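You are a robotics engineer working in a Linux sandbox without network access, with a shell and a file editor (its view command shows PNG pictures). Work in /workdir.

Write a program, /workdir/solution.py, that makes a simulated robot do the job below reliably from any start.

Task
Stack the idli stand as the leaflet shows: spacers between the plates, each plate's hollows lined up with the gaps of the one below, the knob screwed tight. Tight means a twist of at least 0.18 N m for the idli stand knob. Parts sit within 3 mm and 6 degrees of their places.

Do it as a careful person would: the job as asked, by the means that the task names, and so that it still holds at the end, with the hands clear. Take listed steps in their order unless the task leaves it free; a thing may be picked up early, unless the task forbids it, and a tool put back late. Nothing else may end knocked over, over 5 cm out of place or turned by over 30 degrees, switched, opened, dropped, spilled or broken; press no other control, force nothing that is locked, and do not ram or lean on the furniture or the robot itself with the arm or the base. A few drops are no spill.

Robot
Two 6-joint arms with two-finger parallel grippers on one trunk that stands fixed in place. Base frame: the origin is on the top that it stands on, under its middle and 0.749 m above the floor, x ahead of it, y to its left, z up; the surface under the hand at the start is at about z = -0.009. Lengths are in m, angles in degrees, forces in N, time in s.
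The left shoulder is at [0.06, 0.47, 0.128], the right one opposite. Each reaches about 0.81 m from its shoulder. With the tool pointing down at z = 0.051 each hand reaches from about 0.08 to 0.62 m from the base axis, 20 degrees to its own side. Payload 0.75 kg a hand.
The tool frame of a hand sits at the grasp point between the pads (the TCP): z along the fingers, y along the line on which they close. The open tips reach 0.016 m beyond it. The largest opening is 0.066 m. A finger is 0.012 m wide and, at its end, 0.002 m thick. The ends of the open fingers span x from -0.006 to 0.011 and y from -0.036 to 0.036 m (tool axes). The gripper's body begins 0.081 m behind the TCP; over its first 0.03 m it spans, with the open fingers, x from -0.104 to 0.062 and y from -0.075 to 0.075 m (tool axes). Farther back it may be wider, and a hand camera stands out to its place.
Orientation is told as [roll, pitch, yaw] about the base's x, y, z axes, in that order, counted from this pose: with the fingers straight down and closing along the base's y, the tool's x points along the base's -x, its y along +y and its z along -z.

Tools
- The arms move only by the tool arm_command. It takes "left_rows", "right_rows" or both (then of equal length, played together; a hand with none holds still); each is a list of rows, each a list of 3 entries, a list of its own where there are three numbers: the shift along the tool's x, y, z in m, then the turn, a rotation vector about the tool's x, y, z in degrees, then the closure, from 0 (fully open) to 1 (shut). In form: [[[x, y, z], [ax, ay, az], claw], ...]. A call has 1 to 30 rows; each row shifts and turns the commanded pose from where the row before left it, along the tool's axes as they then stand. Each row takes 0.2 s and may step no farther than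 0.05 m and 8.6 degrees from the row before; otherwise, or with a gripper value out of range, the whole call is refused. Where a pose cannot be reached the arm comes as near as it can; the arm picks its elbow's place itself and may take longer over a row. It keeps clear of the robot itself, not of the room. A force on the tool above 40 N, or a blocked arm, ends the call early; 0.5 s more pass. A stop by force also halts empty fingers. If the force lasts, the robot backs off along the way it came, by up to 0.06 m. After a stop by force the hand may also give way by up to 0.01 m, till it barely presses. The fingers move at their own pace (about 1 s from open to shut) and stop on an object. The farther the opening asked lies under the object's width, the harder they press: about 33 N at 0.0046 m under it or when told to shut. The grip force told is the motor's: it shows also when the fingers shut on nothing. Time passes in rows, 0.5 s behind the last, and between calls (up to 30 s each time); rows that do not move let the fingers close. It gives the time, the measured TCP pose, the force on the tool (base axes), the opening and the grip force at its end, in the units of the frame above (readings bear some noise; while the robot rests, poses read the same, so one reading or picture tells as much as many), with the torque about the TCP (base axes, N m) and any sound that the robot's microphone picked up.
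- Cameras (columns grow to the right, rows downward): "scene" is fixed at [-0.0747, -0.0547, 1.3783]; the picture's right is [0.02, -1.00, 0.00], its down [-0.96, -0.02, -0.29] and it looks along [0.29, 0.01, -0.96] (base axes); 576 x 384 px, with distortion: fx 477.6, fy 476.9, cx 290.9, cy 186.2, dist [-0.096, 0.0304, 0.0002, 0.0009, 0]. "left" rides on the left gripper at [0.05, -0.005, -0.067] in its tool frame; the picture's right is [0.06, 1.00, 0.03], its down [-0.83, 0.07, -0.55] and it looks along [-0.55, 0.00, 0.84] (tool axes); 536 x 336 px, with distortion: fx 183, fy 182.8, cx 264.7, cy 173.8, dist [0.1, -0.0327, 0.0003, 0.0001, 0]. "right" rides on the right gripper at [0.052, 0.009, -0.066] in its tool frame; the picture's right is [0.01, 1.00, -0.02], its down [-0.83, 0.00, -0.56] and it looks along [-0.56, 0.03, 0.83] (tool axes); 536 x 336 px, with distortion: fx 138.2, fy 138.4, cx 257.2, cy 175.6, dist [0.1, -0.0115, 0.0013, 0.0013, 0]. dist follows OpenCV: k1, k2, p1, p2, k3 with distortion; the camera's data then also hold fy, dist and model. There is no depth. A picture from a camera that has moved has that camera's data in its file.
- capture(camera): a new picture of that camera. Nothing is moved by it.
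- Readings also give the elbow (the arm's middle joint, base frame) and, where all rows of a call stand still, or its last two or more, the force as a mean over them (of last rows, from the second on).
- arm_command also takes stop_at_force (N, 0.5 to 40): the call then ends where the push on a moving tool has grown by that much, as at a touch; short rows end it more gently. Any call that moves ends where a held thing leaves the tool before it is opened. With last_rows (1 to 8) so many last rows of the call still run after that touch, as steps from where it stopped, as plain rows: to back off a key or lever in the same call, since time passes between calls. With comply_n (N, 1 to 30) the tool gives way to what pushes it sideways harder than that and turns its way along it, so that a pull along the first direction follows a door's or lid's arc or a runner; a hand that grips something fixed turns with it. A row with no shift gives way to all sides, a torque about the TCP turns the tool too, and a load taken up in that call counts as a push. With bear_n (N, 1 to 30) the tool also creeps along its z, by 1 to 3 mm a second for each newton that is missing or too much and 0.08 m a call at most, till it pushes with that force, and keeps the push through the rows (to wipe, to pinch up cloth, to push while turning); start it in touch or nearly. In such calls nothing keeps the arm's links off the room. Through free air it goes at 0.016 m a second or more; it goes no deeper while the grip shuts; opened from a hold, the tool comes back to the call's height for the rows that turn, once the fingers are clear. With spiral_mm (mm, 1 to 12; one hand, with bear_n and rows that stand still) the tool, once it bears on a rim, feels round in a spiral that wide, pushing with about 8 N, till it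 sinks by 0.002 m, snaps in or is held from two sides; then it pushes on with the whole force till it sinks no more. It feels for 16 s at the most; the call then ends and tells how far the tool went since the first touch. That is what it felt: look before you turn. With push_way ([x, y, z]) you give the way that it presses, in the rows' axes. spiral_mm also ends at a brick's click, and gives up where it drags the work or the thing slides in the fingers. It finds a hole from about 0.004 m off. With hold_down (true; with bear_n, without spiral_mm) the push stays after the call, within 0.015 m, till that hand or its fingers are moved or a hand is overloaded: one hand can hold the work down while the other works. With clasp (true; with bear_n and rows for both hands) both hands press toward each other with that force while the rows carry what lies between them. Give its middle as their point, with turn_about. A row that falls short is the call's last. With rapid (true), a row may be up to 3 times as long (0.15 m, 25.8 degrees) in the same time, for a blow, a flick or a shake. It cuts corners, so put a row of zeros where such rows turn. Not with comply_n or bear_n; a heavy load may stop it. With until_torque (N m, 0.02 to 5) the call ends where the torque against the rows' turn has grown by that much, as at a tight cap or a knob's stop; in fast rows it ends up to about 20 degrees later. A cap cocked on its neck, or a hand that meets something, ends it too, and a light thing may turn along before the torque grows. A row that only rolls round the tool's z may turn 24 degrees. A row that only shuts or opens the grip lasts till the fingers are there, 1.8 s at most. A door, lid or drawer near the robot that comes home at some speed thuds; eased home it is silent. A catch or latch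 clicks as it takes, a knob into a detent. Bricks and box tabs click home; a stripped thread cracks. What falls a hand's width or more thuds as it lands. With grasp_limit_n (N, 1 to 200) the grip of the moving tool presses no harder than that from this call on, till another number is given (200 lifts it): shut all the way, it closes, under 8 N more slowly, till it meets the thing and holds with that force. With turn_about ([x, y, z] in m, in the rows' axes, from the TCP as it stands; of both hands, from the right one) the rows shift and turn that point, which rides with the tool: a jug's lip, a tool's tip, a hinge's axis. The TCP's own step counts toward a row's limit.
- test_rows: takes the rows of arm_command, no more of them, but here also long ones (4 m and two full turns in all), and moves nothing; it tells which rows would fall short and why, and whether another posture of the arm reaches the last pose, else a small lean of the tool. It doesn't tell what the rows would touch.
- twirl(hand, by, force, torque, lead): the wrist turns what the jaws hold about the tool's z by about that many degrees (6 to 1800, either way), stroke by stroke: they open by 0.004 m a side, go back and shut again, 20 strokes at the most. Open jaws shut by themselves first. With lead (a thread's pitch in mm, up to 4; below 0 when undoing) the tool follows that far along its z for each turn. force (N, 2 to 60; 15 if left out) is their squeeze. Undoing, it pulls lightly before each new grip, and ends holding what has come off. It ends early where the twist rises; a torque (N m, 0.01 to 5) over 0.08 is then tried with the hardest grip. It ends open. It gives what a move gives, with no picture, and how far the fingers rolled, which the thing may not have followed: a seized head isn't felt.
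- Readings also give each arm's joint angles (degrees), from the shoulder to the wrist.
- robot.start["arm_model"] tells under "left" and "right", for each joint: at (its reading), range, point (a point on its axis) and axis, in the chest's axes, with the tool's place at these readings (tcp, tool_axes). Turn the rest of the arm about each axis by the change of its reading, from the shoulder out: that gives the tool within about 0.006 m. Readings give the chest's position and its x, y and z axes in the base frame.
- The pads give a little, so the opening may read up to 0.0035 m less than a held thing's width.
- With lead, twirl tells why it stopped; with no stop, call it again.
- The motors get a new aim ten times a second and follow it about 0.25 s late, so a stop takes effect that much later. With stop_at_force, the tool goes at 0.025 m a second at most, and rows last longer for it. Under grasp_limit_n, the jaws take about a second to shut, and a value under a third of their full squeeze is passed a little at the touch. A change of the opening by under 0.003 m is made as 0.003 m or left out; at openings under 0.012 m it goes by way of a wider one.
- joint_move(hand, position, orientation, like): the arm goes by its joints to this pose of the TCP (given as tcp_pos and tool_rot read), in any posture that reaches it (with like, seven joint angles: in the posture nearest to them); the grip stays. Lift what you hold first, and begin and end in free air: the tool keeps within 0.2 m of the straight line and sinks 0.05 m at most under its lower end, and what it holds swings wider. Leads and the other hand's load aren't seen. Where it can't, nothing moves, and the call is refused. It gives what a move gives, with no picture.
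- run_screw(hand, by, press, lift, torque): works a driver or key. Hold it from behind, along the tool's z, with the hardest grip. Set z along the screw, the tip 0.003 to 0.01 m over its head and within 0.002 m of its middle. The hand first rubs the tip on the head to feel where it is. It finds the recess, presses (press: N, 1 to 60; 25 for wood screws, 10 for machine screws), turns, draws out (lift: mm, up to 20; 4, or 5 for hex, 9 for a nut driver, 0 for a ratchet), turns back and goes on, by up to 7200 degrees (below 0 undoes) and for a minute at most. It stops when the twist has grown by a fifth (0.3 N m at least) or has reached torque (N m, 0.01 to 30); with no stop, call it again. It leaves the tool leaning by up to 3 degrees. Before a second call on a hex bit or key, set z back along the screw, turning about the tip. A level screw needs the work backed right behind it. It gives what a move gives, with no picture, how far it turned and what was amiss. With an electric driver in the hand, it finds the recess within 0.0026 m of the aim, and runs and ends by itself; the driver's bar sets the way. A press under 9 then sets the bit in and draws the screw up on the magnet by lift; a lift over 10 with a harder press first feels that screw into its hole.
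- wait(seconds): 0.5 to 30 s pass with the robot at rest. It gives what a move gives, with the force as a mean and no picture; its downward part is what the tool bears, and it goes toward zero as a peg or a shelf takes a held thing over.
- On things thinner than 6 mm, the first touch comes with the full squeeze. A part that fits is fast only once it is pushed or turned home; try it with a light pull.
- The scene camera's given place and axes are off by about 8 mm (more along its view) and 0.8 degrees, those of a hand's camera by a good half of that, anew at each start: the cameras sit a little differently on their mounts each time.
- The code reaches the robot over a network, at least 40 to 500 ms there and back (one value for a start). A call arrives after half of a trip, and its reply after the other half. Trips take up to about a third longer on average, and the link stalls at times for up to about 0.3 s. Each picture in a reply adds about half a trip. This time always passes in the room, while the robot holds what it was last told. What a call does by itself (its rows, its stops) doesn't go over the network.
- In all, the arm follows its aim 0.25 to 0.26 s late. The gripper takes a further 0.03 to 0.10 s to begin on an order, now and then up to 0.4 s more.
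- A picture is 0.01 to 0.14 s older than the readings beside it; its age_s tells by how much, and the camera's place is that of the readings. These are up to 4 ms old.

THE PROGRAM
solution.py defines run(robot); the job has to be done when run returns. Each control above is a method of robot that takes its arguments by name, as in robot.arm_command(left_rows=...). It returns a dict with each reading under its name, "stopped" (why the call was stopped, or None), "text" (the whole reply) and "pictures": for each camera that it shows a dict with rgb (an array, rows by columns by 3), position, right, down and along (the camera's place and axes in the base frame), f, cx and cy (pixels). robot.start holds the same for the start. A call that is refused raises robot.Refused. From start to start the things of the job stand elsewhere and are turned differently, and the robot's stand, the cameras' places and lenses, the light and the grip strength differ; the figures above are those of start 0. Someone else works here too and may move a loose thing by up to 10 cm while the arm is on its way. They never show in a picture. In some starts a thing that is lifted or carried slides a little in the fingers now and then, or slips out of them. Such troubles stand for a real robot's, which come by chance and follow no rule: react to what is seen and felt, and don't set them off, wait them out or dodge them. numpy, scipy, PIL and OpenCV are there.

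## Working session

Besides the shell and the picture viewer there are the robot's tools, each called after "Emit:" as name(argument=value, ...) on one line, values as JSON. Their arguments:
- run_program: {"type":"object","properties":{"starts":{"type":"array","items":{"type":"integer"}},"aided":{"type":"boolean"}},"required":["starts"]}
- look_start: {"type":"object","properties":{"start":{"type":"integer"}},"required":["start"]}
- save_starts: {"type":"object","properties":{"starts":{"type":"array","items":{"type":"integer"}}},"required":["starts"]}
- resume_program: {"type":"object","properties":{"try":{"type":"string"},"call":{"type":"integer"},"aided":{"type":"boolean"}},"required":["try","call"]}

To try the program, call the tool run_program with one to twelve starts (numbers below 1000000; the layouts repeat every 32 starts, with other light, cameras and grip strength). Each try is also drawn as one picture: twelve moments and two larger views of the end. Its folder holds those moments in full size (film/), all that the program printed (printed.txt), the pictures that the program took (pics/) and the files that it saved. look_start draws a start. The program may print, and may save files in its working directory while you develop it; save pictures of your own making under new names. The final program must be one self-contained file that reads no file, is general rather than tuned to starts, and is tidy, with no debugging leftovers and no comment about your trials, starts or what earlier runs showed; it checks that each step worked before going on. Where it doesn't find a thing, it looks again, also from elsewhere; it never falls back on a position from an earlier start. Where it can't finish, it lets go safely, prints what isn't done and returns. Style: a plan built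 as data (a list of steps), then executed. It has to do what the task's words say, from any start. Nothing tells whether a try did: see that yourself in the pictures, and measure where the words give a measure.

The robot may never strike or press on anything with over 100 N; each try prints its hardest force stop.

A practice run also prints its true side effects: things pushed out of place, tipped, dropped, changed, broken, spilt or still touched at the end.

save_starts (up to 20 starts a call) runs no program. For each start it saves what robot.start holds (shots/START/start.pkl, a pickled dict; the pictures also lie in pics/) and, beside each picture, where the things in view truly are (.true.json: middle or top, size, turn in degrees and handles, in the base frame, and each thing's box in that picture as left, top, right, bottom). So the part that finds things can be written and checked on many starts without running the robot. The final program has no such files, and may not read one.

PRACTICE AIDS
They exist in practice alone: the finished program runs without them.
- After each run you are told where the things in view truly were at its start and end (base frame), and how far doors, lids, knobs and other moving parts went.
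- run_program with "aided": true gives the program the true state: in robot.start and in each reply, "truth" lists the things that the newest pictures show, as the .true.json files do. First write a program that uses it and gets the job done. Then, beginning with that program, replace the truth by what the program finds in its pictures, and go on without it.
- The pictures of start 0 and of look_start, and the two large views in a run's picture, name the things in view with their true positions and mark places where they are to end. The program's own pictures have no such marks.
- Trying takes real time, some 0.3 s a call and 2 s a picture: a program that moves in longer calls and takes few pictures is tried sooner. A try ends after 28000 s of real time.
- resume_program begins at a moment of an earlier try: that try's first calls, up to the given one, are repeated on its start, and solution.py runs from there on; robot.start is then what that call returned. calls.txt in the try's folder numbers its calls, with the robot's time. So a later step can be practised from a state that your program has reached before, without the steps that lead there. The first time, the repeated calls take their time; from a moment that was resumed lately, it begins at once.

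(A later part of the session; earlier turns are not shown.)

Emit:
run_program(starts=[58,55,71,66,72,93], aided=true)

```text
start 58: the program ran to its end; ended at 167 s after 114 calls; force stops 0; side effects: none; picture: runs/023_start58/film.png
truly, at the start (base frame, m): idli plate middle [0.348, 0.2, 0.023], turned 142.0 degrees; steel spacer middle [0.29, 0.102, 0.018], turned 23.0 degrees; idli plate middle [0.395, -0.243, 0.023], turned -101.0 degrees; steel spacer middle [0.273, 0.028, 0.018], turned 39.0 degrees; idli plate middle [0.418, 0.043, 0.023], turned 124.0 degrees; steel spacer middle [0.251, -0.18, 0.018], turned -85.0 degrees; idli plate middle [0.284, -0.375, 0.023], turned -14.0 degrees; idli stand knob middle [0.207, -0.246, 0.024], turned -165.0 degrees; idli stand foot middle [0.317, -0.091, 0.1], turned -97.0 degrees; blue work board middle [0.355, -0.096, 0.009], turned -97.0 degrees; idli stand leaflet middle [0.628, -0.128, 0.135], turned -97.0 degrees; steel liner middle [0.593, -0.471, 0.032], turned -97.0 degrees
truly, at the end (base frame, m): idli plate middle [0.348, 0.2, 0.023], turned 142.0 degrees; steel spacer middle [0.29, 0.102, 0.018], turned 23.0 degrees; idli plate middle [0.395, -0.243, 0.023], turned -101.0 degrees; steel spacer middle [0.273, 0.028, 0.018], turned 39.0 degrees; idli plate middle [0.317, -0.091, 0.052], turned 174.0 degrees; steel spacer middle [0.251, -0.18, 0.018], turned -85.0 degrees; idli plate middle [0.284, -0.375, 0.023], turned -14.0 degrees; idli stand knob middle [0.207, -0.246, 0.024], turned -165.0 degrees; idli stand foot middle [0.317, -0.091, 0.1], turned -97.0 degrees; blue work board middle [0.355, -0.096, 0.009], turned -97.0 degrees; idli stand leaflet middle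 [0.628, -0.128, 0.135], turned -97.0 degrees
^^^^^^^^^^^^^^^^^^^^^^^^^^^^^^^^^^^^^^^^^^^^^^^^
_pickle.PicklingError: Can't pickle <class '<run_path>.Screw'>: import of module '<run_path>' failed

start 55: the program ran to its end; ended at 180 s after 125 calls; force stops 0; side effects: none; picture: runs/023_start55/film.png
truly, at the start (base frame, m): idli plate middle [0.342, 0.223, 0.02], turned -172.0 degrees; steel spacer middle [0.297, 0.083, 0.014], turned 79.0 degrees; idli plate middle [0.426, -0.255, 0.02], turned 113.0 degrees; steel spacer middle [0.286, 0.029, 0.014], turned -76.0 degrees; idli plate middle [0.434, 0.049, 0.02], turned -52.0 degrees; steel spacer middle [0.244, -0.206, 0.014], turned -15.0 degrees; idli plate middle [0.266, -0.388, 0.02], turned -125.0 degrees; idli stand knob middle [0.245, -0.254, 0.02], turned 90.0 degrees; idli stand foot middle [0.33, -0.085, 0.097], turned -95.0 degrees; blue work board middle [0.368, -0.089, 0.005], turned -95.0 degrees; idli stand leaflet middle [0.641, -0.112, 0.125], turned -95.0 degrees
truly, at the end (base frame, m): idli plate middle [0.342, 0.223, 0.02], turned -172.0 degrees; steel spacer middle [0.297, 0.083, 0.014], turned 79.0 degrees; idli plate middle [0.426, -0.255, 0.02], turned 113.0 degrees; steel spacer middle [0.286, 0.029, 0.014], turned -76.0 degrees; idli plate middle [0.329, -0.085, 0.048], turned -95.0 degrees; steel spacer middle [0.244, -0.206, 0.014], turned -15.0 degrees; idli plate middle [0.266, -0.388, 0.02], turned -125.0 degrees; idli stand knob middle [0.245, -0.254, 0.02], turned 90.0 degrees; idli stand foot middle [0.33, -0.085, 0.097], turned -95.0 degrees; blue work board middle [0.368, -0.089, 0.005], turned -95.0 degrees; idli stand leaflet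 middle [0.641, -0.112, 0.125], turned -95.0 degrees
^^^^^^^^^^^^^^^^^^^^^^^^^^^^^^^^^^^^^^^^^^^^^^^^
_pickle.PicklingError: Can't pickle <class '<run_path>.Screw'>: import of module '<run_path>' failed

start 71: the program ran to its end; ended at 166 s after 118 calls; force stops 0; side effects: none; picture: runs/023_start71/film.png
truly, at the start (base frame, m): idli plate middle [0.337, 0.263, 0.023], turned 25.0 degrees; steel spacer middle [0.276, 0.133, 0.018], turned -120.0 degrees; idli plate middle [0.405, -0.216, 0.023], turned -65.0 degrees; steel spacer middle [0.27, 0.063, 0.018], turned 121.0 degrees; idli plate middle [0.45, 0.073, 0.023], turned -43.0 degrees; steel spacer middle [0.234, -0.177, 0.018], turned -58.0 degrees; idli plate middle [0.269, -0.385, 0.023], turned 108.0 degrees; idli stand knob middle [0.239, -0.248, 0.024], turned -162.0 degrees; idli stand foot middle [0.32, -0.061, 0.104], turned -95.0 degrees; blue work board middle [0.36, -0.064, 0.008], turned -95.0 degrees; idli stand leaflet middle [0.634, -0.089, 0.135], turned -95.0 degrees
truly, at the end (base frame, m): idli plate middle [0.337, 0.263, 0.023], turned 25.0 degrees; steel spacer middle [0.276, 0.133, 0.018], turned -120.0 degrees; idli plate middle [0.32, -0.06, 0.053], turned -5.0 degrees; steel spacer middle [0.27, 0.063, 0.018], turned 121.0 degrees; idli plate middle [0.45, 0.073, 0.023], turned -43.0 degrees; steel spacer middle [0.234, -0.177, 0.018], turned -58.0 degrees; idli plate middle [0.269, -0.385, 0.023], turned 108.0 degrees; idli stand knob middle [0.239, -0.248, 0.024], turned -162.0 degrees; idli stand foot middle [0.32, -0.061, 0.104], turned -95.0 degrees; blue work board middle [0.36, -0.064, 0.008], turned -95.0 degrees; idli stand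 leaflet middle [0.634, -0.089, 0.135], turned -95.0 degrees
^^^^^^^^^^^^^^^^^^^^^^^^^^^^^^^^^^^^^^^^^^^^^^^^
_pickle.PicklingError: Can't pickle <class '<run_path>.Screw'>: import of module '<run_path>' failed

start 66: the program ran to its end; ended at 180 s after 123 calls; force stops 0; side effects: none; picture: runs/023_start66/film.png
truly, at the start (base frame, m): idli plate middle [0.239, 0.282, 0.019], turned 42.0 degrees; steel spacer middle [0.204, 0.156, 0.014], turned 19.0 degrees; idli plate middle [0.414, -0.161, 0.019], turned -43.0 degrees; steel spacer middle [0.216, 0.092, 0.014], turned 136.0 degrees; idli plate middle [0.381, 0.156, 0.019], turned -65.0 degrees; steel spacer middle [0.236, -0.118, 0.014], turned 116.0 degrees; idli plate middle [0.305, -0.321, 0.019], turned -75.0 degrees; idli stand knob middle [0.251, -0.171, 0.02], turned -146.0 degrees; idli stand foot middle [0.285, -0.016, 0.098], turned -85.0 degrees; blue work board middle [0.324, -0.012, 0.005], turned -85.0 degrees; idli stand leaflet middle [0.597, 0.014, 0.121], turned -85.0 degrees; steel liner middle [0.636, -0.329, 0.028], turned -85.0 degrees
truly, at the end (base frame, m): idli plate middle [0.284, -0.015, 0.049], turned 5.0 degrees; steel spacer middle [0.204, 0.156, 0.014], turned 19.0 degrees; idli plate middle [0.414, -0.161, 0.019], turned -43.0 degrees; steel spacer middle [0.216, 0.092, 0.014], turned 136.0 degrees; idli plate middle [0.381, 0.156, 0.019], turned -65.0 degrees; steel spacer middle [0.236, -0.118, 0.014], turned 116.0 degrees; idli plate middle [0.305, -0.321, 0.019], turned -75.0 degrees; idli stand knob middle [0.251, -0.171, 0.02], turned -146.0 degrees; idli stand foot middle [0.284, -0.015, 0.098], turned -85.0 degrees; blue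 work board middle [0.324, -0.012, 0.005], turned -85.0 degrees; green checked napkin middle [0.274, -0.624, 0.014], its own corners [[0.385, -0.638, -0.004], [0.355, -0.541, -0.004], [0.182, -0.623, -0.004], [0.302, -0.737, -0.001]], 29% lying open; idli stand leaflet middle [0.597, 0.014, 0.121], turned -85.0 degrees; red chapati box middle [0.631, -0.591, 0.026], turned -85.0 degrees; steel liner middle [0.636, -0.329, 0.028], turned -85.0 degrees
^^^^^^^^^^^^^^^^^^^^^^^^^^^^^^^^^^^^^^^^^^^^^^^^
_pickle.PicklingError: Can't pickle <class '<run_path>.Screw'>: import of module '<run_path>' failed

start 72: the program ran to its end; ended at 189 s after 117 calls; force stops 0; side effects: none; picture: runs/023_start72/film.png
truly, at the start (base frame, m): idli plate middle [0.266, 0.134, 0.017], turned 47.0 degrees; steel spacer middle [0.227, 0.013, 0.012], turned 0.0 degrees; idli plate middle [0.391, -0.333, 0.017], turned -101.0 degrees; steel spacer middle [0.214, -0.047, 0.012], turned 88.0 degrees; idli plate middle [0.382, -0.029, 0.017], turned 77.0 degrees; steel spacer middle [0.221, -0.283, 0.012], turned 171.0 degrees; idli plate middle [0.254, -0.48, 0.017], turned -44.0 degrees; idli stand knob middle [0.224, -0.326, 0.018], turned 67.0 degrees; idli stand foot middle [0.28, -0.171, 0.095], turned -89.0 degrees; blue work board middle [0.319, -0.17, 0.003], turned -89.0 degrees; steel liner middle [0.603, -0.512, 0.027], turned -89.0 degrees; green checked napkin middle [0.217, -0.776, 0.012], its own corners [[0.327, -0.799, -0.006], [0.305, -0.7, -0.006], [0.126, -0.767, -0.006], [0.236, -0.891, -0.003]], 29% lying open
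truly, at the end (base frame, m): idli plate middle [0.281, -0.172, 0.046], turned 1.0 degrees; steel spacer middle [0.227, 0.013, 0.012], turned 0.0 degrees; idli plate middle [0.391, -0.333, 0.017], turned -101.0 degrees; steel spacer middle [0.214, -0.047, 0.012], turned 88.0 degrees; idli plate middle [0.382, -0.029, 0.017], turned 77.0 degrees; steel spacer middle [0.221, -0.283, 0.012], turned 171.0 degrees; idli plate middle [0.254, -0.48, 0.017], turned -44.0 degrees; idli stand knob middle [0.224, -0.326, 0.018], turned 67.0 degrees; idli stand foot middle [0.28, -0.171, 0.095], turned -89.0 degrees; blue work board middle [0.319, -0.17, 0.003], turned -89.0 degrees; idli stand leaflet middle [0.593, -0.167, 0.122], turned -89.0 degrees
^^^^^^^^^^^^^^^^^^^^^^^^^^^^^^^^^^^^^^^^^^^^^^^^
_pickle.PicklingError: Can't pickle <class '<run_path>.Screw'>: import of module '<run_path>' failed

start 93: the program ran to its end; ended at 205 s after 115 calls; force stops 0; side effects: none; picture: runs/023_start93/film.png
truly, at the start (base frame, m): idli plate middle [0.281, 0.128, 0.016], turned 48.0 degrees; steel spacer middle [0.25, -0.014, 0.011], turned 12.0 degrees; idli plate middle [0.413, -0.324, 0.016], turned 146.0 degrees; steel spacer middle [0.245, -0.057, 0.011], turned 162.0 degrees; idli plate middle [0.379, -0.027, 0.016], turned -143.0 degrees; steel spacer middle [0.252, -0.315, 0.011], turned 101.0 degrees; idli plate middle [0.286, -0.503, 0.016], turned 83.0 degrees; idli stand knob middle [0.255, -0.379, 0.017], turned -177.0 degrees; idli stand foot middle [0.313, -0.189, 0.095], turned -88.0 degrees; blue work board middle [0.352, -0.188, 0.001], turned -88.0 degrees
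truly, at the end (base frame, m): idli plate middle [0.312, -0.189, 0.045], turned 1.0 degrees; steel spacer middle [0.25, -0.014, 0.011], turned 12.0 degrees; idli plate middle [0.413, -0.324, 0.016], turned 146.0 degrees; steel spacer middle [0.245, -0.057, 0.011], turned 162.0 degrees; idli plate middle [0.379, -0.027, 0.016], turned -143.0 degrees; steel spacer middle [0.252, -0.315, 0.011], turned 101.0 degrees; idli plate middle [0.286, -0.503, 0.016], turned 83.0 degrees; idli stand knob middle [0.255, -0.379, 0.017], turned -177.0 degrees; idli stand foot middle [0.313, -0.189, 0.095], turned -88.0 degrees; blue work board middle [0.352, -0.188, 0.001], turned -88.0 degrees; idli stand leaflet middle [0.627, -0.18, 0.128], turned -88.0 degrees
^^^^^^^^^^^^^^^^^^^^^^^^^^^^^^^^^^^^^^^^^^^^^^^^
_pickle.PicklingError: Can't pickle <class '<run_path>.Screw'>: import of module '<run_path>' failed
```

```bash
cd /workdir && ls && cat dev/trace.py && cat dev/build.sh && wc -l src/*.py
```

```text
__pycache__
dev
old
pics
runs
shots
solution.py
src
start0
v
def _f(x):
    if isinstance(x, Pose): return '<%s y%.1f t%.1f>' % ((x.p * 1000).round(1), x.yaw / DEG, x.tilt / DEG)
    if isinstance(x, Part): return x.kind.name + _f(x.top)
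    if isinstance(x, Grasp): return '%s %s score %.1f askew %.0f lean %.0f reach %.2f' % (x.arm.side, _f(x.part), x.score, (x.heading - x.arm.bearing(x.part.top.p)) / DEG, x.lean / DEG, gap(x.arm.shoulder, x.part.top.p))
    if isinstance(x, Kind): return x.name
    if isinstance(x, Arm): return x.side
    if isinstance(x, (float, np.floating)): return '%.4g' % x
    if isinstance(x, (tuple, list)): return '(' + ', '.join(map(_f, x)) + ')'
    if isinstance(x, (np.ndarray, str, int, type(None), np.bool_)): return str(x)
    return '.'
def _truth():
    T = next((e['truth'] for e in _LOG[::-1] if e['kind'] == 'pic'), None) or []
    return ' '.join('%s%s%d/%s' % (t['name'].split()[-1][:2], (np.array(t['centre']) * 1000).round().astype(int), t['yaw'], t.get('tilt')) for t in T if t['centre'][2] > 0.035 and t['name'].split()[-1] in ('plate', 'spacer', 'knob', 'foot'))
def _wrap(owner, name, before=False, after=None):
    f = owner[name] if isinstance(owner, dict) else getattr(owner, name, None)
    if f is None: return
    def _g(*a, **k):
        if before: _p('>', name, _f(a[1:]), 't', _T[0])
        try: r = f(*a, **k)
        except Trouble as e:
            if not hasattr(e, 'seen'): e.seen = 1; _p('! TROUBLE in', name, e)
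            raise
        if after: _p('  <', name, after(a, r))
        return r
    if isinstance(owner, dict): owner[name] = _g
    else: setattr(owner, name, _g)
for _n in 'add pick put_down hand_over thread line_up tighten take_stock make_safe feel_for_lost_part grip_uppermost'.split(): _wrap(Bench, _n, True)
_wrap(Bench, 'calibrate', True, lambda a, r: 'rms %.2f x %s edges %s' % (a[0].arm.model.rms, a[0].arm.model.x.round(3), a[0].edges))
_wrap(Bench, 'list_parts', False, lambda a, r: _f(a[0].loose))
_wrap(Bench, 'sight_held', False, lambda a, r: _f(a[0].held.top.p * 1000) + ' TRUE ' + _truth())
_wrap(Bench, 'sight_top_plate', False, lambda a, r: _f(r) + ' want z %.1f' % (1000 * a[0].level(2 * a[0].stacked.count(PLATE) - 1)) + ' TRUE ' + _truth())
_wrap(globals(), 'fit_outlines', False, lambda a, r: _f(r[0]) + ' d%s %s' % (((r[0].p - a[2].p) * 1000).round(1), r[1].round(1)))
_wrap(globals(), 'find_rod', False, lambda a, r: '%s d%s %.2f' % ((r[0] * 1000).round(1), ((r[0] - a[1]) * 1000).round(1), r[1]))
_add = Bench.sight_top_plate
def _save(self, *a):
    r = _add(self, *a)
    state = dict(stacked=[k.name for k in self.stacked], loose=[(p.kind.name, p.top.p, p.top.R) for p in self.loose], side=self.arm.side,
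                 other={k: v for k, v in vars(self).items() if k not in ('arms', 'arm', 'loose', 'stacked', 'sighted', 'held')},
                 arms=[dict(x=m.model.x, w=(m.model.to_work.p, m.model.to_work.R), aim=(m.aim.p, m.aim.R), claw=m.claw) for m in self.arms], start=dict(self.arm.robot.start))
    _pickle.dump(state, open('state%d.pkl' % len(self.stacked), 'wb')); _p('  STATE', len(self.stacked), 't', _T[0])
    return r
Bench.sight_top_plate = _save
_wrap(Bench, 'close_on', False, lambda a, r: _f(a[0].held.top.p * 1000 - a[0].held.kind.hold(LEAN * round((np.pi - a[0].held.top.tilt) / LEAN)).p * 1000) + ' ' + a[0].held.kind.name)
#!/bin/sh
# build.sh [experiment] : concatenates the parts (and the hook)
cd /workdir
if [ "$1" = final ]; then cat src/p*.py > solution.py
elif [ -f "dev/$1.py" ]; then cat src/p*.py dev/$1.py dev/hook.py > solution.py
else (cat src/p*.py; echo "VERBOSE = ${1:-1}"; cat dev/hook.py dev/trace.py) > solution.py; fi
python -m pyflakes solution.py 2>/dev/null || python -m py_compile solution.py; wc -l solution.py
  184 src/p1_geom.py
  179 src/p2_view.py
  181 src/p3_plate.py
  217 src/p4_parts.py
  148 src/p5_arm.py
  513 src/p6_bench.py
 1422 total
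```

```bash
cd /workdir && cat src/p6_bench.py
```

```text
# ---------------------------------------------------------------- the job

# Places on the table that a hand looks at: distance from its shoulder (m), and degrees toward the other arm.
SURVEY = ((0.28, 5), (0.17, 35), (0.39, 30), (0.29, 60), (0.46, 48), (0.42, 68), (0.58, 55), (0.62, 72))
# Close looks at plates: which plate (0 is the nearest), the hand's height (m), its heading and lean (degrees).
CLOSE_LOOKS = ((1, 0.13, 0, 20), (0, 0.15, 45, 0), (0, 0.09, -30, 0), (0, 0.08, 30, 25))
# Where a part is tried on the rod: along and across the hand's heading (m).
THREADING_TRIES = ((0, 0), (0.003, 0), (-0.003, 0), (0, 0.003), (0, -0.003))
WORKING_REACH = 0.59  # an arm works on the rod only within this distance (m) of its shoulder
ATTEMPTS = 5  # of each step
SWEEP, STROKES = 132, 16  # how far the wrist turns to either side in a stroke (degrees), and how often at most


@dataclass(eq=False)
class Grasp:
    """A way for an arm to take a part, and the heading at which it then brings it to the rod."""
    score: float
    arm: Arm
    part: Part
    heading: float
    lean: float
    rod_heading: float = None

    def pose(self, height=0.0):
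        return self.part.kind.grasp(self.part.top.p + height * UP, self.heading, self.lean)


def best(grasps):
    return next((grasp for grasp in sorted(grasps, key=lambda grasp: -grasp.score) if grasp.arm.reaches(grasp.pose())), None)


class Screw:
    """How far the knob has been turned (degrees), and the twists (N m) read on the way."""

    def __init__(self):
        self.turned, self.readings, self.twists = 0, [], np.zeros(1)

    @property
    def step(self):
        """How far it may be turned before the twist is read again."""
        return 6 if self.twists.max() > 0.1 else 12 if self.turned > 1500 else 24

    @property
    def tight(self):
        """Fingers with a weak grip ride over the lobes, so a lesser twist counts if it is read many times."""
        return self.twists[-2:].mean() > TWIST or (self.twists > 0.8 * TWIST).sum() >= 6

    def note(self, reading):
        """Most readings are taken while the knob runs free: they tell the wrist's own friction."""
        self.turned += self.step
        self.readings.append(reading)
        self.twists = np.array(self.readings) - np.median(self.readings)


class Bench:
    """What is known of the work, and what can be done to it.

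    Places are in the work frame: on the board under the foot's middle, with the board's axes.
    """

    def __init__(self, robot):
        self.arms = [Arm(robot, 'left'), Arm(robot, 'right')]
        self.loose, self.stacked, self.sighted = [], [], []
        self.held = None  # a Part with its top in the tool's axes
        self.carried = None  # the kind of part that has left the table and has no new place yet
        self.lost_on_rod = None  # the kind of part that has left the fingers over the rod
        self.wanted_yaw = 0.0
        self.rod, self.edges = np.zeros(2), None
        self.surveys = 0
        self.screw = Screw()

    scale = property(lambda self: self.arm.model.scale)
    nearest = property(lambda self: min(self.arms, key=lambda arm: gap(arm.shoulder, self.rod)))

    def level(self, count=None):
        """Height of the stack's top, or of the top of its first `count` parts."""
        return (SEAT_H + sum(kind.height for kind in self.stacked[:count])) * self.scale

    def missing(self, kind):
        return kind.count - self.stacked.count(kind) - sum(part.kind is kind for part in self.loose)

    def park(self, arm):
        pose = arm.model.to_work @ tool_pose(arm.chain.shoulder + [0.24, 0, 0], TRAVEL + 0.02, 0, 0)
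        if gap(arm.wish.p, pose.p) > 0.05:
            arm.travel(pose)

    def use(self, arm):
        for other in self.arms:
            if other is not arm:
                self.park(other)
        self.arm = arm

    # ---- room for the hand

    def obstacles(self, but=None):
        """Upright cylinders (x, y, radius, top) round the trunk, the stand and the loose parts."""
        trunk = self.arm.model.to_work.p[:2]
        wide = (PLATE_R, self.level(2 * self.stacked.count(PLATE) - 1)) if self.stacked else (FOOT_R + 0.014, SEAT_H)
        cylinders = [(*trunk, 0.03, 1.0), (*trunk, 0.06, 0.06), (*self.rod, wide[0] * self.scale + 0.003, wide[1]),
                     (*self.rod, HUB_R, ROD_H * self.scale)]
        for part in self.loose:
            if part is not but:
                x, y, top = part.top.p
                cylinders += [(x, y, part.kind.neck * self.scale, top), (x, y, part.kind.radius * self.scale, min(top, RIM_H))]
        return np.array(cylinders)

    def room(self, arm, pose, opening, but=None):
        """What is left between the arm and the things about, or the leaflet that leans behind the board."""
        middles, radii = arm.balls(pose, opening)
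        cylinders = self.obstacles(but)
        beside = np.linalg.norm(middles[:, None, :2] - cylinders[:, :2], axis=2) - cylinders[:, 2]
        apart = np.maximum(beside, middles[:, 2:] - cylinders[:, 3]).min(1)
        return (np.minimum(apart, self.edges[1] + 0.02 + 0.4 * middles[:, 2] - middles[:, 0]) - radii).min()

    def comfort(self, arm, pose, askew):
        """How well the arm can work at this pose, with the hand so far askew of it; None where it cannot."""
        ease = min(arm.ease(other) for other in [pose.shifted(z * UP) for z in (-0.01, 0.045)] + arm.line(pose, arm.above(pose), 0.06))
        reach = gap(pose.p, arm.shoulder)
        return min(ease / (15 * DEG), 1) - 0.5 * askew ** 2 - 10 * max(reach - 0.5, 0) if ease > 0 else None

    def grasps(self, arm, part, lean=LEAN):
        for askew in np.arange(-120, 121, 8) * DEG:
            grasp = Grasp(0, arm, part, arm.bearing(part.top.p) + askew, lean)
            pose = grasp.pose()
            comfort = self.comfort(arm, pose, askew)
            if comfort is not None:
                room = min(self.room(arm, other, part.kind.opening, part) for other in [pose] + arm.line(pose, arm.above(pose), 0.1))
                if room > 0:
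                    yield replace(grasp, score=comfort + min(room / 0.008, 1))

    def rod_comfort(self, arm, kind, askew):
        """How well the arm can lead a part down the rod; None where it cannot."""
        heading = arm.bearing(self.rod) + askew
        high, low = (kind.grasp(np.r_[self.rod, z + kind.height], heading) for z in (ROD_H * self.scale + 0.03, self.level()))
        return self.comfort(arm, low, askew) if arm.ease(high) > 8 * DEG and gap(arm.shoulder, self.rod) < WORKING_REACH else None

    def ways(self, part, yaw):
        """Grasps by which the part can be brought onto the rod, with this yaw if one is given."""
        for grasp in (grasp for arm in self.arms for grasp in self.grasps(arm, part)):
            bearing = grasp.arm.bearing(self.rod)
            for askew in [0, -20 * DEG, 20 * DEG] if yaw is None else [wrap(grasp.heading + yaw - part.top.yaw - bearing, np.pi / 2)]:
                comfort = self.rod_comfort(grasp.arm, part.kind, askew)
                if comfort is not None:
                    yield replace(grasp, score=grasp.score + 2 * comfort, rod_heading=bearing + askew)

    def free_places(self, kind, arm):
        """Parts of this kind as they could lie on the board; first those that lie free and handy for this arm."""
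        cylinders, inset = self.obstacles(), 0.02 + kind.radius / 4
        places = box((self.edges[0] + inset, self.edges[1] - 0.03 - kind.radius, 9), (-0.3, 0.3, 41), (0, 0, 1))
        free = (np.linalg.norm(places[:, None, :2] - cylinders[:, :2], axis=2) - cylinders[:, 2]).min(1) - kind.radius * self.scale
        order = np.argsort(np.linalg.norm(places[:, :2] - (2 * self.rod + arm.shoulder[:2]) / 3, axis=1) - 2 * np.minimum(free, 0.025))
        return [Part(kind, upright(places[k], kind.height * self.scale)) for k in order if free[k] > 0.008]

    def choose(self, kind, yaw):
        """The best way for a part of this kind. Far parts go first, as the growing stack will be in their way."""
        parts = sorted((part for part in self.loose if part.kind is kind), key=lambda part: -gap(part.top.p, self.nearest.shoulder))
        ways = [way for way in (best(self.ways(part, yaw)) for part in parts) if way]
        return max(ways, key=lambda way: min(way.score, 1.2), default=None)

    def relay(self, kind, yaw):
        """Grasps to take a part that no arm can bring to the rod, and to lay it where the nearer arm can."""
        for part in sorted((part for part in self.loose if part.kind is kind), key=lambda part: gap(part.top.p, self.rod)):
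            for arm, lean in itertools.product(sorted(self.arms, key=lambda arm: gap(arm.shoulder, part.top.p)), (LEAN, 0)):
                take, lays = best(self.grasps(arm, part, lean)), []
                self.loose.remove(part)
                places = (place for place in self.free_places(kind, self.nearest) if take and any(self.grasps(arm, place, lean)))
                for place in itertools.islice(places, 6):
                    for lay in list(self.grasps(arm, place, lean))[::2]:
                        laid = Part(kind, upright(place.top.p, place.top.p[2], part.top.yaw + lay.heading - take.heading))
                        lays += [replace(lay, score=lay.score + way.score) for way in self.ways(laid, yaw)]
                self.loose.append(part)
                lay = best(lays)
                if lay:
                    return take, lay
        raise Trouble('no %s is found that a hand can take' % kind.name)

    # ---- looking

    def survey(self):
        """Pictures of the table from the working hand, each time from somewhat other places."""
        arm, views = self.arm, []
        inward, swerve = -np.sign(arm.chain.shoulder[1]), (0, 0, 25, -25, -40, 40, 10)[self.surveys % 7] * DEG
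        self.surveys += 1
        arm.claw = 0.0
        for reach, angle in SURVEY:
            point = arm.model.to_work(arm.chain.shoulder + reach * rot_z(inward * angle * DEG)[:, 0]) * [1, 1, 0]
            pose = arm.viewpoint(point, TRAVEL, arm.bearing(point) + swerve)
            if arm.ease(pose) > 0:
                arm.travel(pose)
                views.append(arm.look())
        return views

    def list_parts(self, views):
        """Add what these views show to the sighted parts, and take the surest for the loose ones."""
        for view, (x, y, radius, top) in itertools.product(views, self.obstacles()[2:4]):
            view.hide(np.vstack([ring(12, radius), ring(12, radius, top)]) + [x, y, 0])
        self.sighted += find_parts(views)
        self.loose = []
        for _, part in sorted(self.sighted, key=lambda sighted: -sighted[0]):
            x, y, _ = part.top.p
            by_board = self.edges[0] - 0.12 < x < self.edges[1] + 0.03 and abs(y) < 0.49 and gap((x, y), self.rod) > FOOT_R
            distinct = all(gap((x, y), other.top.p) > 0.8 * (part.kind.radius + other.kind.radius) for other in self.loose)
            if by_board and distinct and self.missing(part.kind):
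                self.loose.append(part)

    def take_stock(self):
        self.sighted = []
        for arm in sorted(self.arms, key=lambda arm: arm is not self.arm):
            self.use(arm)
            self.list_parts(self.survey())
            if not any(self.missing(kind) for kind in (PLATE, SPACER, KNOB)):
                break

    def calibrate(self, side):
        """Learn one arm's errors, and find the foot, the board and the parts with its camera."""
        self.use(next(arm for arm in self.arms if arm.side == side))
        arm, model = self.arm, self.arm.model
        model.forget()
        self.park(arm)
        arm.open(0.025)
        narrow, views = arm.look(), self.survey()
        model.set_mount(*fit_mount([narrow] + views[1:4], model.told_mount))
        for view in views:
            model.learn(view, 0.05)
        plates = sorted((track['place'] * [1, 1, 0] for track in model.tracks), key=lambda place: gap(place, arm.shoulder))
        if len(plates) < 2:
            raise Trouble('the %s hand sees fewer than two plates' % side)
        for k, (which, z, heading, lean) in enumerate(CLOSE_LOOKS):
            heading = arm.bearing(plates[which]) - np.sign(arm.chain.shoulder[1]) * heading * DEG
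            (arm.travel if k < 2 else arm.go)(arm.viewpoint(plates[which] + SHEET_H * UP, z, heading, lean * DEG))
            model.learn(arm.look(), 0.012)
        for view in views:
            view.place()
        yaw, edges = find_board(views)
        feet = [place for _, place in find_discs(views, lambda view: -view.tint, FOOT_R * model.scale, FOOT_EDGE_H)
                if all(gap(place, plate) > PLATE_R for plate in plates) and edges[0] < place @ rot_z(yaw)[:, 0] < edges[1]]
        if not feet:
            raise Trouble('the %s hand does not see the foot on the board' % side)
        model.to_work = upright(feet[0], 0, yaw).inverse()
        self.rod = np.zeros(2)
        if gap(arm.shoulder, self.rod) < WORKING_REACH:
            self.sight_rod(arm.bearing(self.rod), 0.018)
            model.to_work, self.rod = model.to_work.shifted(-np.r_[self.rod, 0]), np.zeros(2)
        self.edges = edges + model.to_work.p[0]
        for view in views:
            view.place()
        self.list_parts(views)

    def sight_rod(self, heading, half=0.007):
        """Measure the rod in the posture in which a part is to be put on it."""
        arm, top, views = self.arm, ROD_H * self.scale, []
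        arm.claw = 0.0
        heights = np.linspace(max(self.level() + 0.002, top - 0.045), top - 0.003, 24)
        for sideways in (-0.04, 0, 0.04):
            pose = SPACER.grasp(np.r_[self.rod, top + 0.032] + sideways * rot_z(heading)[:, 1], heading)
            (arm.go if views else arm.travel)(pose)
            views.append(arm.look())
        rod, clearness = find_rod(views, self.rod, heights, half)
        if clearness < 0.25:
            raise Trouble('the rod does not show where the stand was seen')
        self.rod = rod

    def sight_top_plate(self):
        """The pose of the uppermost plate on the stand, which has to lie at its height."""
        if gap(self.arm.shoulder, self.rod) > WORKING_REACH:
            self.use(self.nearest)
        arm = self.arm
        arm.claw = 0.0
        guess = upright(self.rod, self.level(2 * self.stacked.count(PLATE) - 1))
        for swerve in (0, 30 * DEG, -30 * DEG):
            arm.travel(arm.viewpoint(guess.p, TRAVEL - 0.01, arm.bearing(self.rod) + swerve))
            top = fit_part(arm.look(), [RIM], guess, [0.005, 0.005, 0.005, 0.01, 0.01, 0.05])
            if top is not None and abs(top.p[2] - guess.p[2]) < 0.006:
                self.rod = top.p[:2]
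                return top
        raise Trouble('the top plate does not show at its place on the stand')

    def sight_held(self):
        """Measure anew how the held part sits in the fingers."""
        arm, kind, view = self.arm, self.held.kind, self.arm.look()
        top = kind.locate(view, view.tool @ self.held.top, 0.001 if kind is KNOB else 0.008, [0.002] * 3 + [0.025, 0.025, 0.05])
        if top is None or not arm.holds(kind) or top.tilt > 8 * DEG:
            raise Trouble('the %s does not sit right in the fingers' % kind.name)
        self.held.top = view.tool.inverse() @ top

    # ---- handling

    def close_on(self, part):
        hold = self.arm.pose.inverse() @ part.top
        self.arm.open(0)
        if not self.arm.holds(part.kind):
            raise Trouble('the fingers did not close on the %s' % part.kind.name)
        self.held = Part(part.kind, Pose(hold.p * [1, 0, 1], hold.R))

    def rise(self):
        arm = self.arm
        clear = Pose(arm.pose.p + max(ROD_H * self.scale + 0.045 - arm.pose.p[2], 0) * UP, arm.wish.R)
        arm.go(clear if gap(clear.p, self.rod) < FOOT_R else arm.above(clear), step=0.015)

    def release(self):
        self.held = self.carried = None
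        self.arm.open(max(self.arm.opening, 0.021) + 0.016 * (self.arm.claw == 1))
        self.rise()

    def pick(self, grasp):
        arm, part, kind = grasp.arm, grasp.part, grasp.part.kind
        point = kind.hold(grasp.lean).p
        self.use(arm)
        arm.claw = 1 - kind.opening / FULL_OPENING
        arm.travel(grasp.pose(0.045))
        for heights, half, spread in (((0.033,), 0.024, [0.01, 0.01, 0.0015]), ((0.022, 0.014, 0.008), 0.006, [0.001] * 3)):
            arm.feed([grasp.pose(height) for height in heights], point, [0.002, 0.002, 0.006])
            top = kind.locate(arm.look(), part.top, half, spread + [0.006, 0.006, 0.05])
            if top is None or gap(top.p, part.top.p) > 0.7 * half or abs(wrap(top.yaw - part.top.yaw)) > 8 * DEG:
                raise Trouble('the %s does not lie as it was seen' % kind.name)
            part.top = top
        arm.lower(grasp.pose(), point, 0.0025)
        self.close_on(part)
        self.loose.remove(part)
        self.carried = kind
        crowding = max(2 * PLATE_R * self.scale + 0.02 - gap(top.p, self.rod), 0) if kind is PLATE and self.stacked else 0
        away = crowding * unit(np.r_[top.p[:2] - self.rod, 0])
        arm.go(grasp.pose(0.016), grasp.pose(0.024).shifted(away), grasp.pose(0.045).shifted(away), step=0.01)

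    def grip_uppermost(self, yaw=0.0):
        """Close the fingers on the uppermost part of the stack."""
        arm, part = self.arm, Part(self.stacked[-1], upright(self.rod, self.level(), yaw))
        grasp, point = Grasp(0, arm, part, arm.bearing(self.rod), LEAN), part.kind.hold().p
        arm.claw = 1 - part.kind.opening / FULL_OPENING
        arm.travel(grasp.pose(ROD_H * self.scale + 0.035 - self.level()))
        arm.lower(grasp.pose(0.01), point, 0.012)
        arm.lower(grasp.pose(0.001), point, 0.0025)
        self.close_on(part)

    def feel_for_lost_part(self):
        """A part that has left the fingers over the rod may have slid down it."""
        self.use(self.nearest)
        self.sight_rod(self.arm.bearing(self.rod))
        self.stacked.append(self.lost_on_rod)
        try:
            self.grip_uppermost()
        except Trouble:
            self.stacked.pop()
        self.lost_on_rod = None
        self.release()

    def put_down(self, grasp):
        arm, kind, hold = self.arm, self.held.kind, self.held.top
        top = upright(grasp.part.top.p, grasp.part.top.p[2], (grasp.pose() @ hold).yaw)
        arm.travel(top.shifted(0.045 * UP) @ hold.inverse())
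        arm.lower(top.shifted(-0.001 * UP) @ hold.inverse(), hold.p, 0.005)
        self.release()
        self.loose.append(Part(kind, top))

    def on_rod(self, underside, heading, yaw, offset=(0, 0)):
        """The tool's pose, at about this heading, that has the held part on the rod's axis."""
        kind, hold = self.held.kind, self.held.top
        turn = (kind.grasp(np.zeros(3), heading) @ hold).yaw
        turn += 0 if yaw is None else wrap(yaw - turn, np.pi / 2)
        return upright(self.rod + rot_z(heading)[:2, :2] @ offset, underside + kind.height * self.scale, turn) @ hold.inverse()

    def thread(self, heading, yaw):
        """Bring the held part onto the rod and lead it down to its seat."""
        arm, kind, top = self.arm, self.held.kind, ROD_H * self.scale
        seat = top - KNOB_LEAD_IN if kind is KNOB else self.level()
        arm.travel(self.on_rod(top + 0.025, heading, yaw))
        for offset in THREADING_TRIES:
            self.sight_held()
            stations = [self.on_rod(top + height, heading, yaw, offset) for height in (0.015, 0.011, 0.008, 0.006, 0.004)]
            arm.feed(stations, self.held.top.p, [0.001, 0.001, 0.004])
            if arm.lower(self.on_rod(max(seat, top - 0.012), heading, yaw, offset), self.held.top.p, 0.002) < 0.0035:
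                break
            arm.go(self.on_rod(top + 0.028, heading, yaw, offset), step=0.008)
        else:
            raise Trouble('the %s does not go onto the rod' % kind.name)
        if arm.lower(self.on_rod(seat + LET_GO, heading, yaw, offset), self.held.top.p, 0.012) > 0.004:
            raise Trouble('the %s did not get down to its seat' % kind.name)

    def make_safe(self):
        """Empty the working hand and take it out of the way; where the loose parts lie is no longer sure."""
        arm, kind = self.arm, self.carried
        if kind and arm.holds(kind):
            self.rise()
            lean = LEAN * round((np.pi - self.held.top.tilt) / LEAN)
            lay = next(filter(None, (best(self.grasps(arm, place, lean)) for place in self.free_places(kind, arm))), None)
            if lay is None:
                raise Trouble('there is no place to lay the %s down' % kind.name)
            self.put_down(lay)
        else:
            if kind and gap(arm.pose.p, self.rod) < 0.03:
                self.lost_on_rod = kind
            self.release()
        self.park(arm)
        arm.settle()
        self.loose = []

    # ---- the steps of the plan

    def add(self, kind, place):
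        """Put a part on the stand, as the one at this place from the bottom."""
        if self.lost_on_rod:
            self.feel_for_lost_part()
        if len(self.stacked) > place:
            return
        if self.missing(kind):
            self.take_stock()
        square = self.stacked.count(PLATE) * np.pi / 4
        astray = wrap(self.sight_top_plate().yaw + np.pi / 4 - square, np.pi / 2) if self.stacked else 0
        yaw = self.wanted_yaw = square + astray - np.clip(astray, -DEG, DEG) if kind is PLATE else None
        grasp = self.choose(kind, yaw)
        if grasp is None:
            take, lay = self.relay(kind, yaw)
            self.pick(take)
            self.put_down(lay)
            grasp = self.choose(kind, yaw)
        if grasp is None:
            raise Trouble('no arm can bring a %s to the rod' % kind.name)
        self.use(grasp.arm)
        self.sight_rod(grasp.rod_heading)
        self.pick(grasp)
        self.thread(grasp.rod_heading, yaw)
        self.stacked.append(kind)
        self.release()

    def line_up(self):
        """See that the top plate has its hollows over the gaps of the one below, and turn it if not."""
        for _ in range(3):
            yaw = self.sight_top_plate().yaw
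            if abs(wrap(yaw - self.wanted_yaw, np.pi / 2)) < 2.5 * DEG:
                return
            self.grip_uppermost(yaw)
            heading, underside = self.arm.bearing(self.rod), self.level(-1) + LET_GO
            self.arm.go(self.on_rod(underside + 0.012, heading, None), step=0.006)
            self.sight_held()
            yaw = (self.arm.pose @ self.held.top).yaw
            turns = yaw + np.linspace(0, wrap(self.wanted_yaw - yaw, np.pi / 2), 8)
            self.arm.go(*(self.on_rod(underside + 0.008, heading, turn) for turn in turns))
            self.arm.lower(self.on_rod(underside, heading, turns[-1]), self.held.top.p, 0.002)
            self.release()
        raise Trouble('the plate does not stay lined up')

    def tighten(self):
        """Screw the knob down stroke by stroke, pressing on it so that the stand does not spin."""
        self.use(self.nearest)
        self.sight_top_plate()
        arm, screw, middle = self.arm, self.screw, self.arm.bearing(self.rod)
        knob = Part(KNOB, upright(self.rod - np.clip(self.rod, -0.001, 0.001), self.level()))

        def over(turn):
            left = max(ROD_H * self.scale - KNOB_LEAD_IN - self.level(-1) - PITCH * screw.turned / 360, 0)
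            return KNOB.grasp(knob.top.p + left * UP, middle - turn * DEG, 0)

        arm.claw = 1 - KNOB.opening / FULL_OPENING
        arm.travel(over(0).shifted(0.03 * UP))
        arm.lower(over(0).shifted(0.002 * UP), KNOB.hold(0).p, 0.004)
        turn, lead = 0, arm.wish.p - arm.pose.p + 0.003 * UP
        for _ in range(STROKES):
            arm.open(KNOB.opening)
            arm.go(*(over(angle).shifted(lead) for angle in np.linspace(turn, -SWEEP, 4)))
            turn, miss = -SWEEP, over(0).p - arm.pose.p
            self.close_on(knob)
            arm.go(over(turn).shifted(lead), step=0.008, press=PRESS)
            while turn < SWEEP and not screw.tight:
                turn += screw.step
                arm.go(over(turn).shifted(lead), press=PRESS)
                screw.note(arm.twist)
            lead = lead + 0.5 * np.r_[(over(0).p - arm.pose.p)[:2], miss[2]]
            arm.go(over(turn).shifted(lead), step=0.008)
            if screw.tight:
                break
        self.release()
        if not screw.tight or screw.turned < 720:
            raise Trouble('the knob does not run down and get tight')

    def inspect(self):
        top = self.sight_top_plate()
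        print('final yaw %.1f' % (wrap(top.yaw - np.pi / 4, np.pi / 2) / DEG), self.screw.turned, self.screw.twists[-3:].round(2))


def make_plan():
    """The steps of the job: what each is called, the method that does it, and its arguments."""
    plan = [('calibrate the %s arm' % side, Bench.calibrate, [side]) for side in ('left', 'right')]
    for place, kind in enumerate([PLATE, SPACER, PLATE, SPACER, PLATE, SPACER, PLATE]):
        name = '%s %d' % (kind.name, place // 2 + 1)
        plan.append(('stack ' + name, Bench.add, [kind, place]))
        if kind is PLATE:
            plan.append(('line up ' + name, Bench.line_up, []))
    return plan + [('put the knob on', Bench.add, [KNOB, 7]), ('tighten the knob', Bench.tighten, []),
                   ('inspect the stand', Bench.inspect, [])]


def attempt(robot, name, action, *arguments):
    try:
        action(*arguments)
    except (Trouble, robot.Refused) as trouble:
        print('%s: %s' % (name, trouble))
        return False
    return True


def run(robot):
    bench, plan, failures = Bench(robot), make_plan(), 0
    while plan and failures < ATTEMPTS:
        name, action, arguments = plan[0]
        if attempt(robot, name, action, bench, *arguments):
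            plan, failures = plan[1:], 0
        elif any(attempt(robot, 'let go', bench.make_safe) for _ in range(3)):
            failures += 1
        else:
            break
    attempt(robot, 'clear the hand', bench.park, bench.arm)
    print('Not done: ' + ', '.join(name for name, _, _ in plan) if plan else 'The stand is stacked and its knob is tight.')
```

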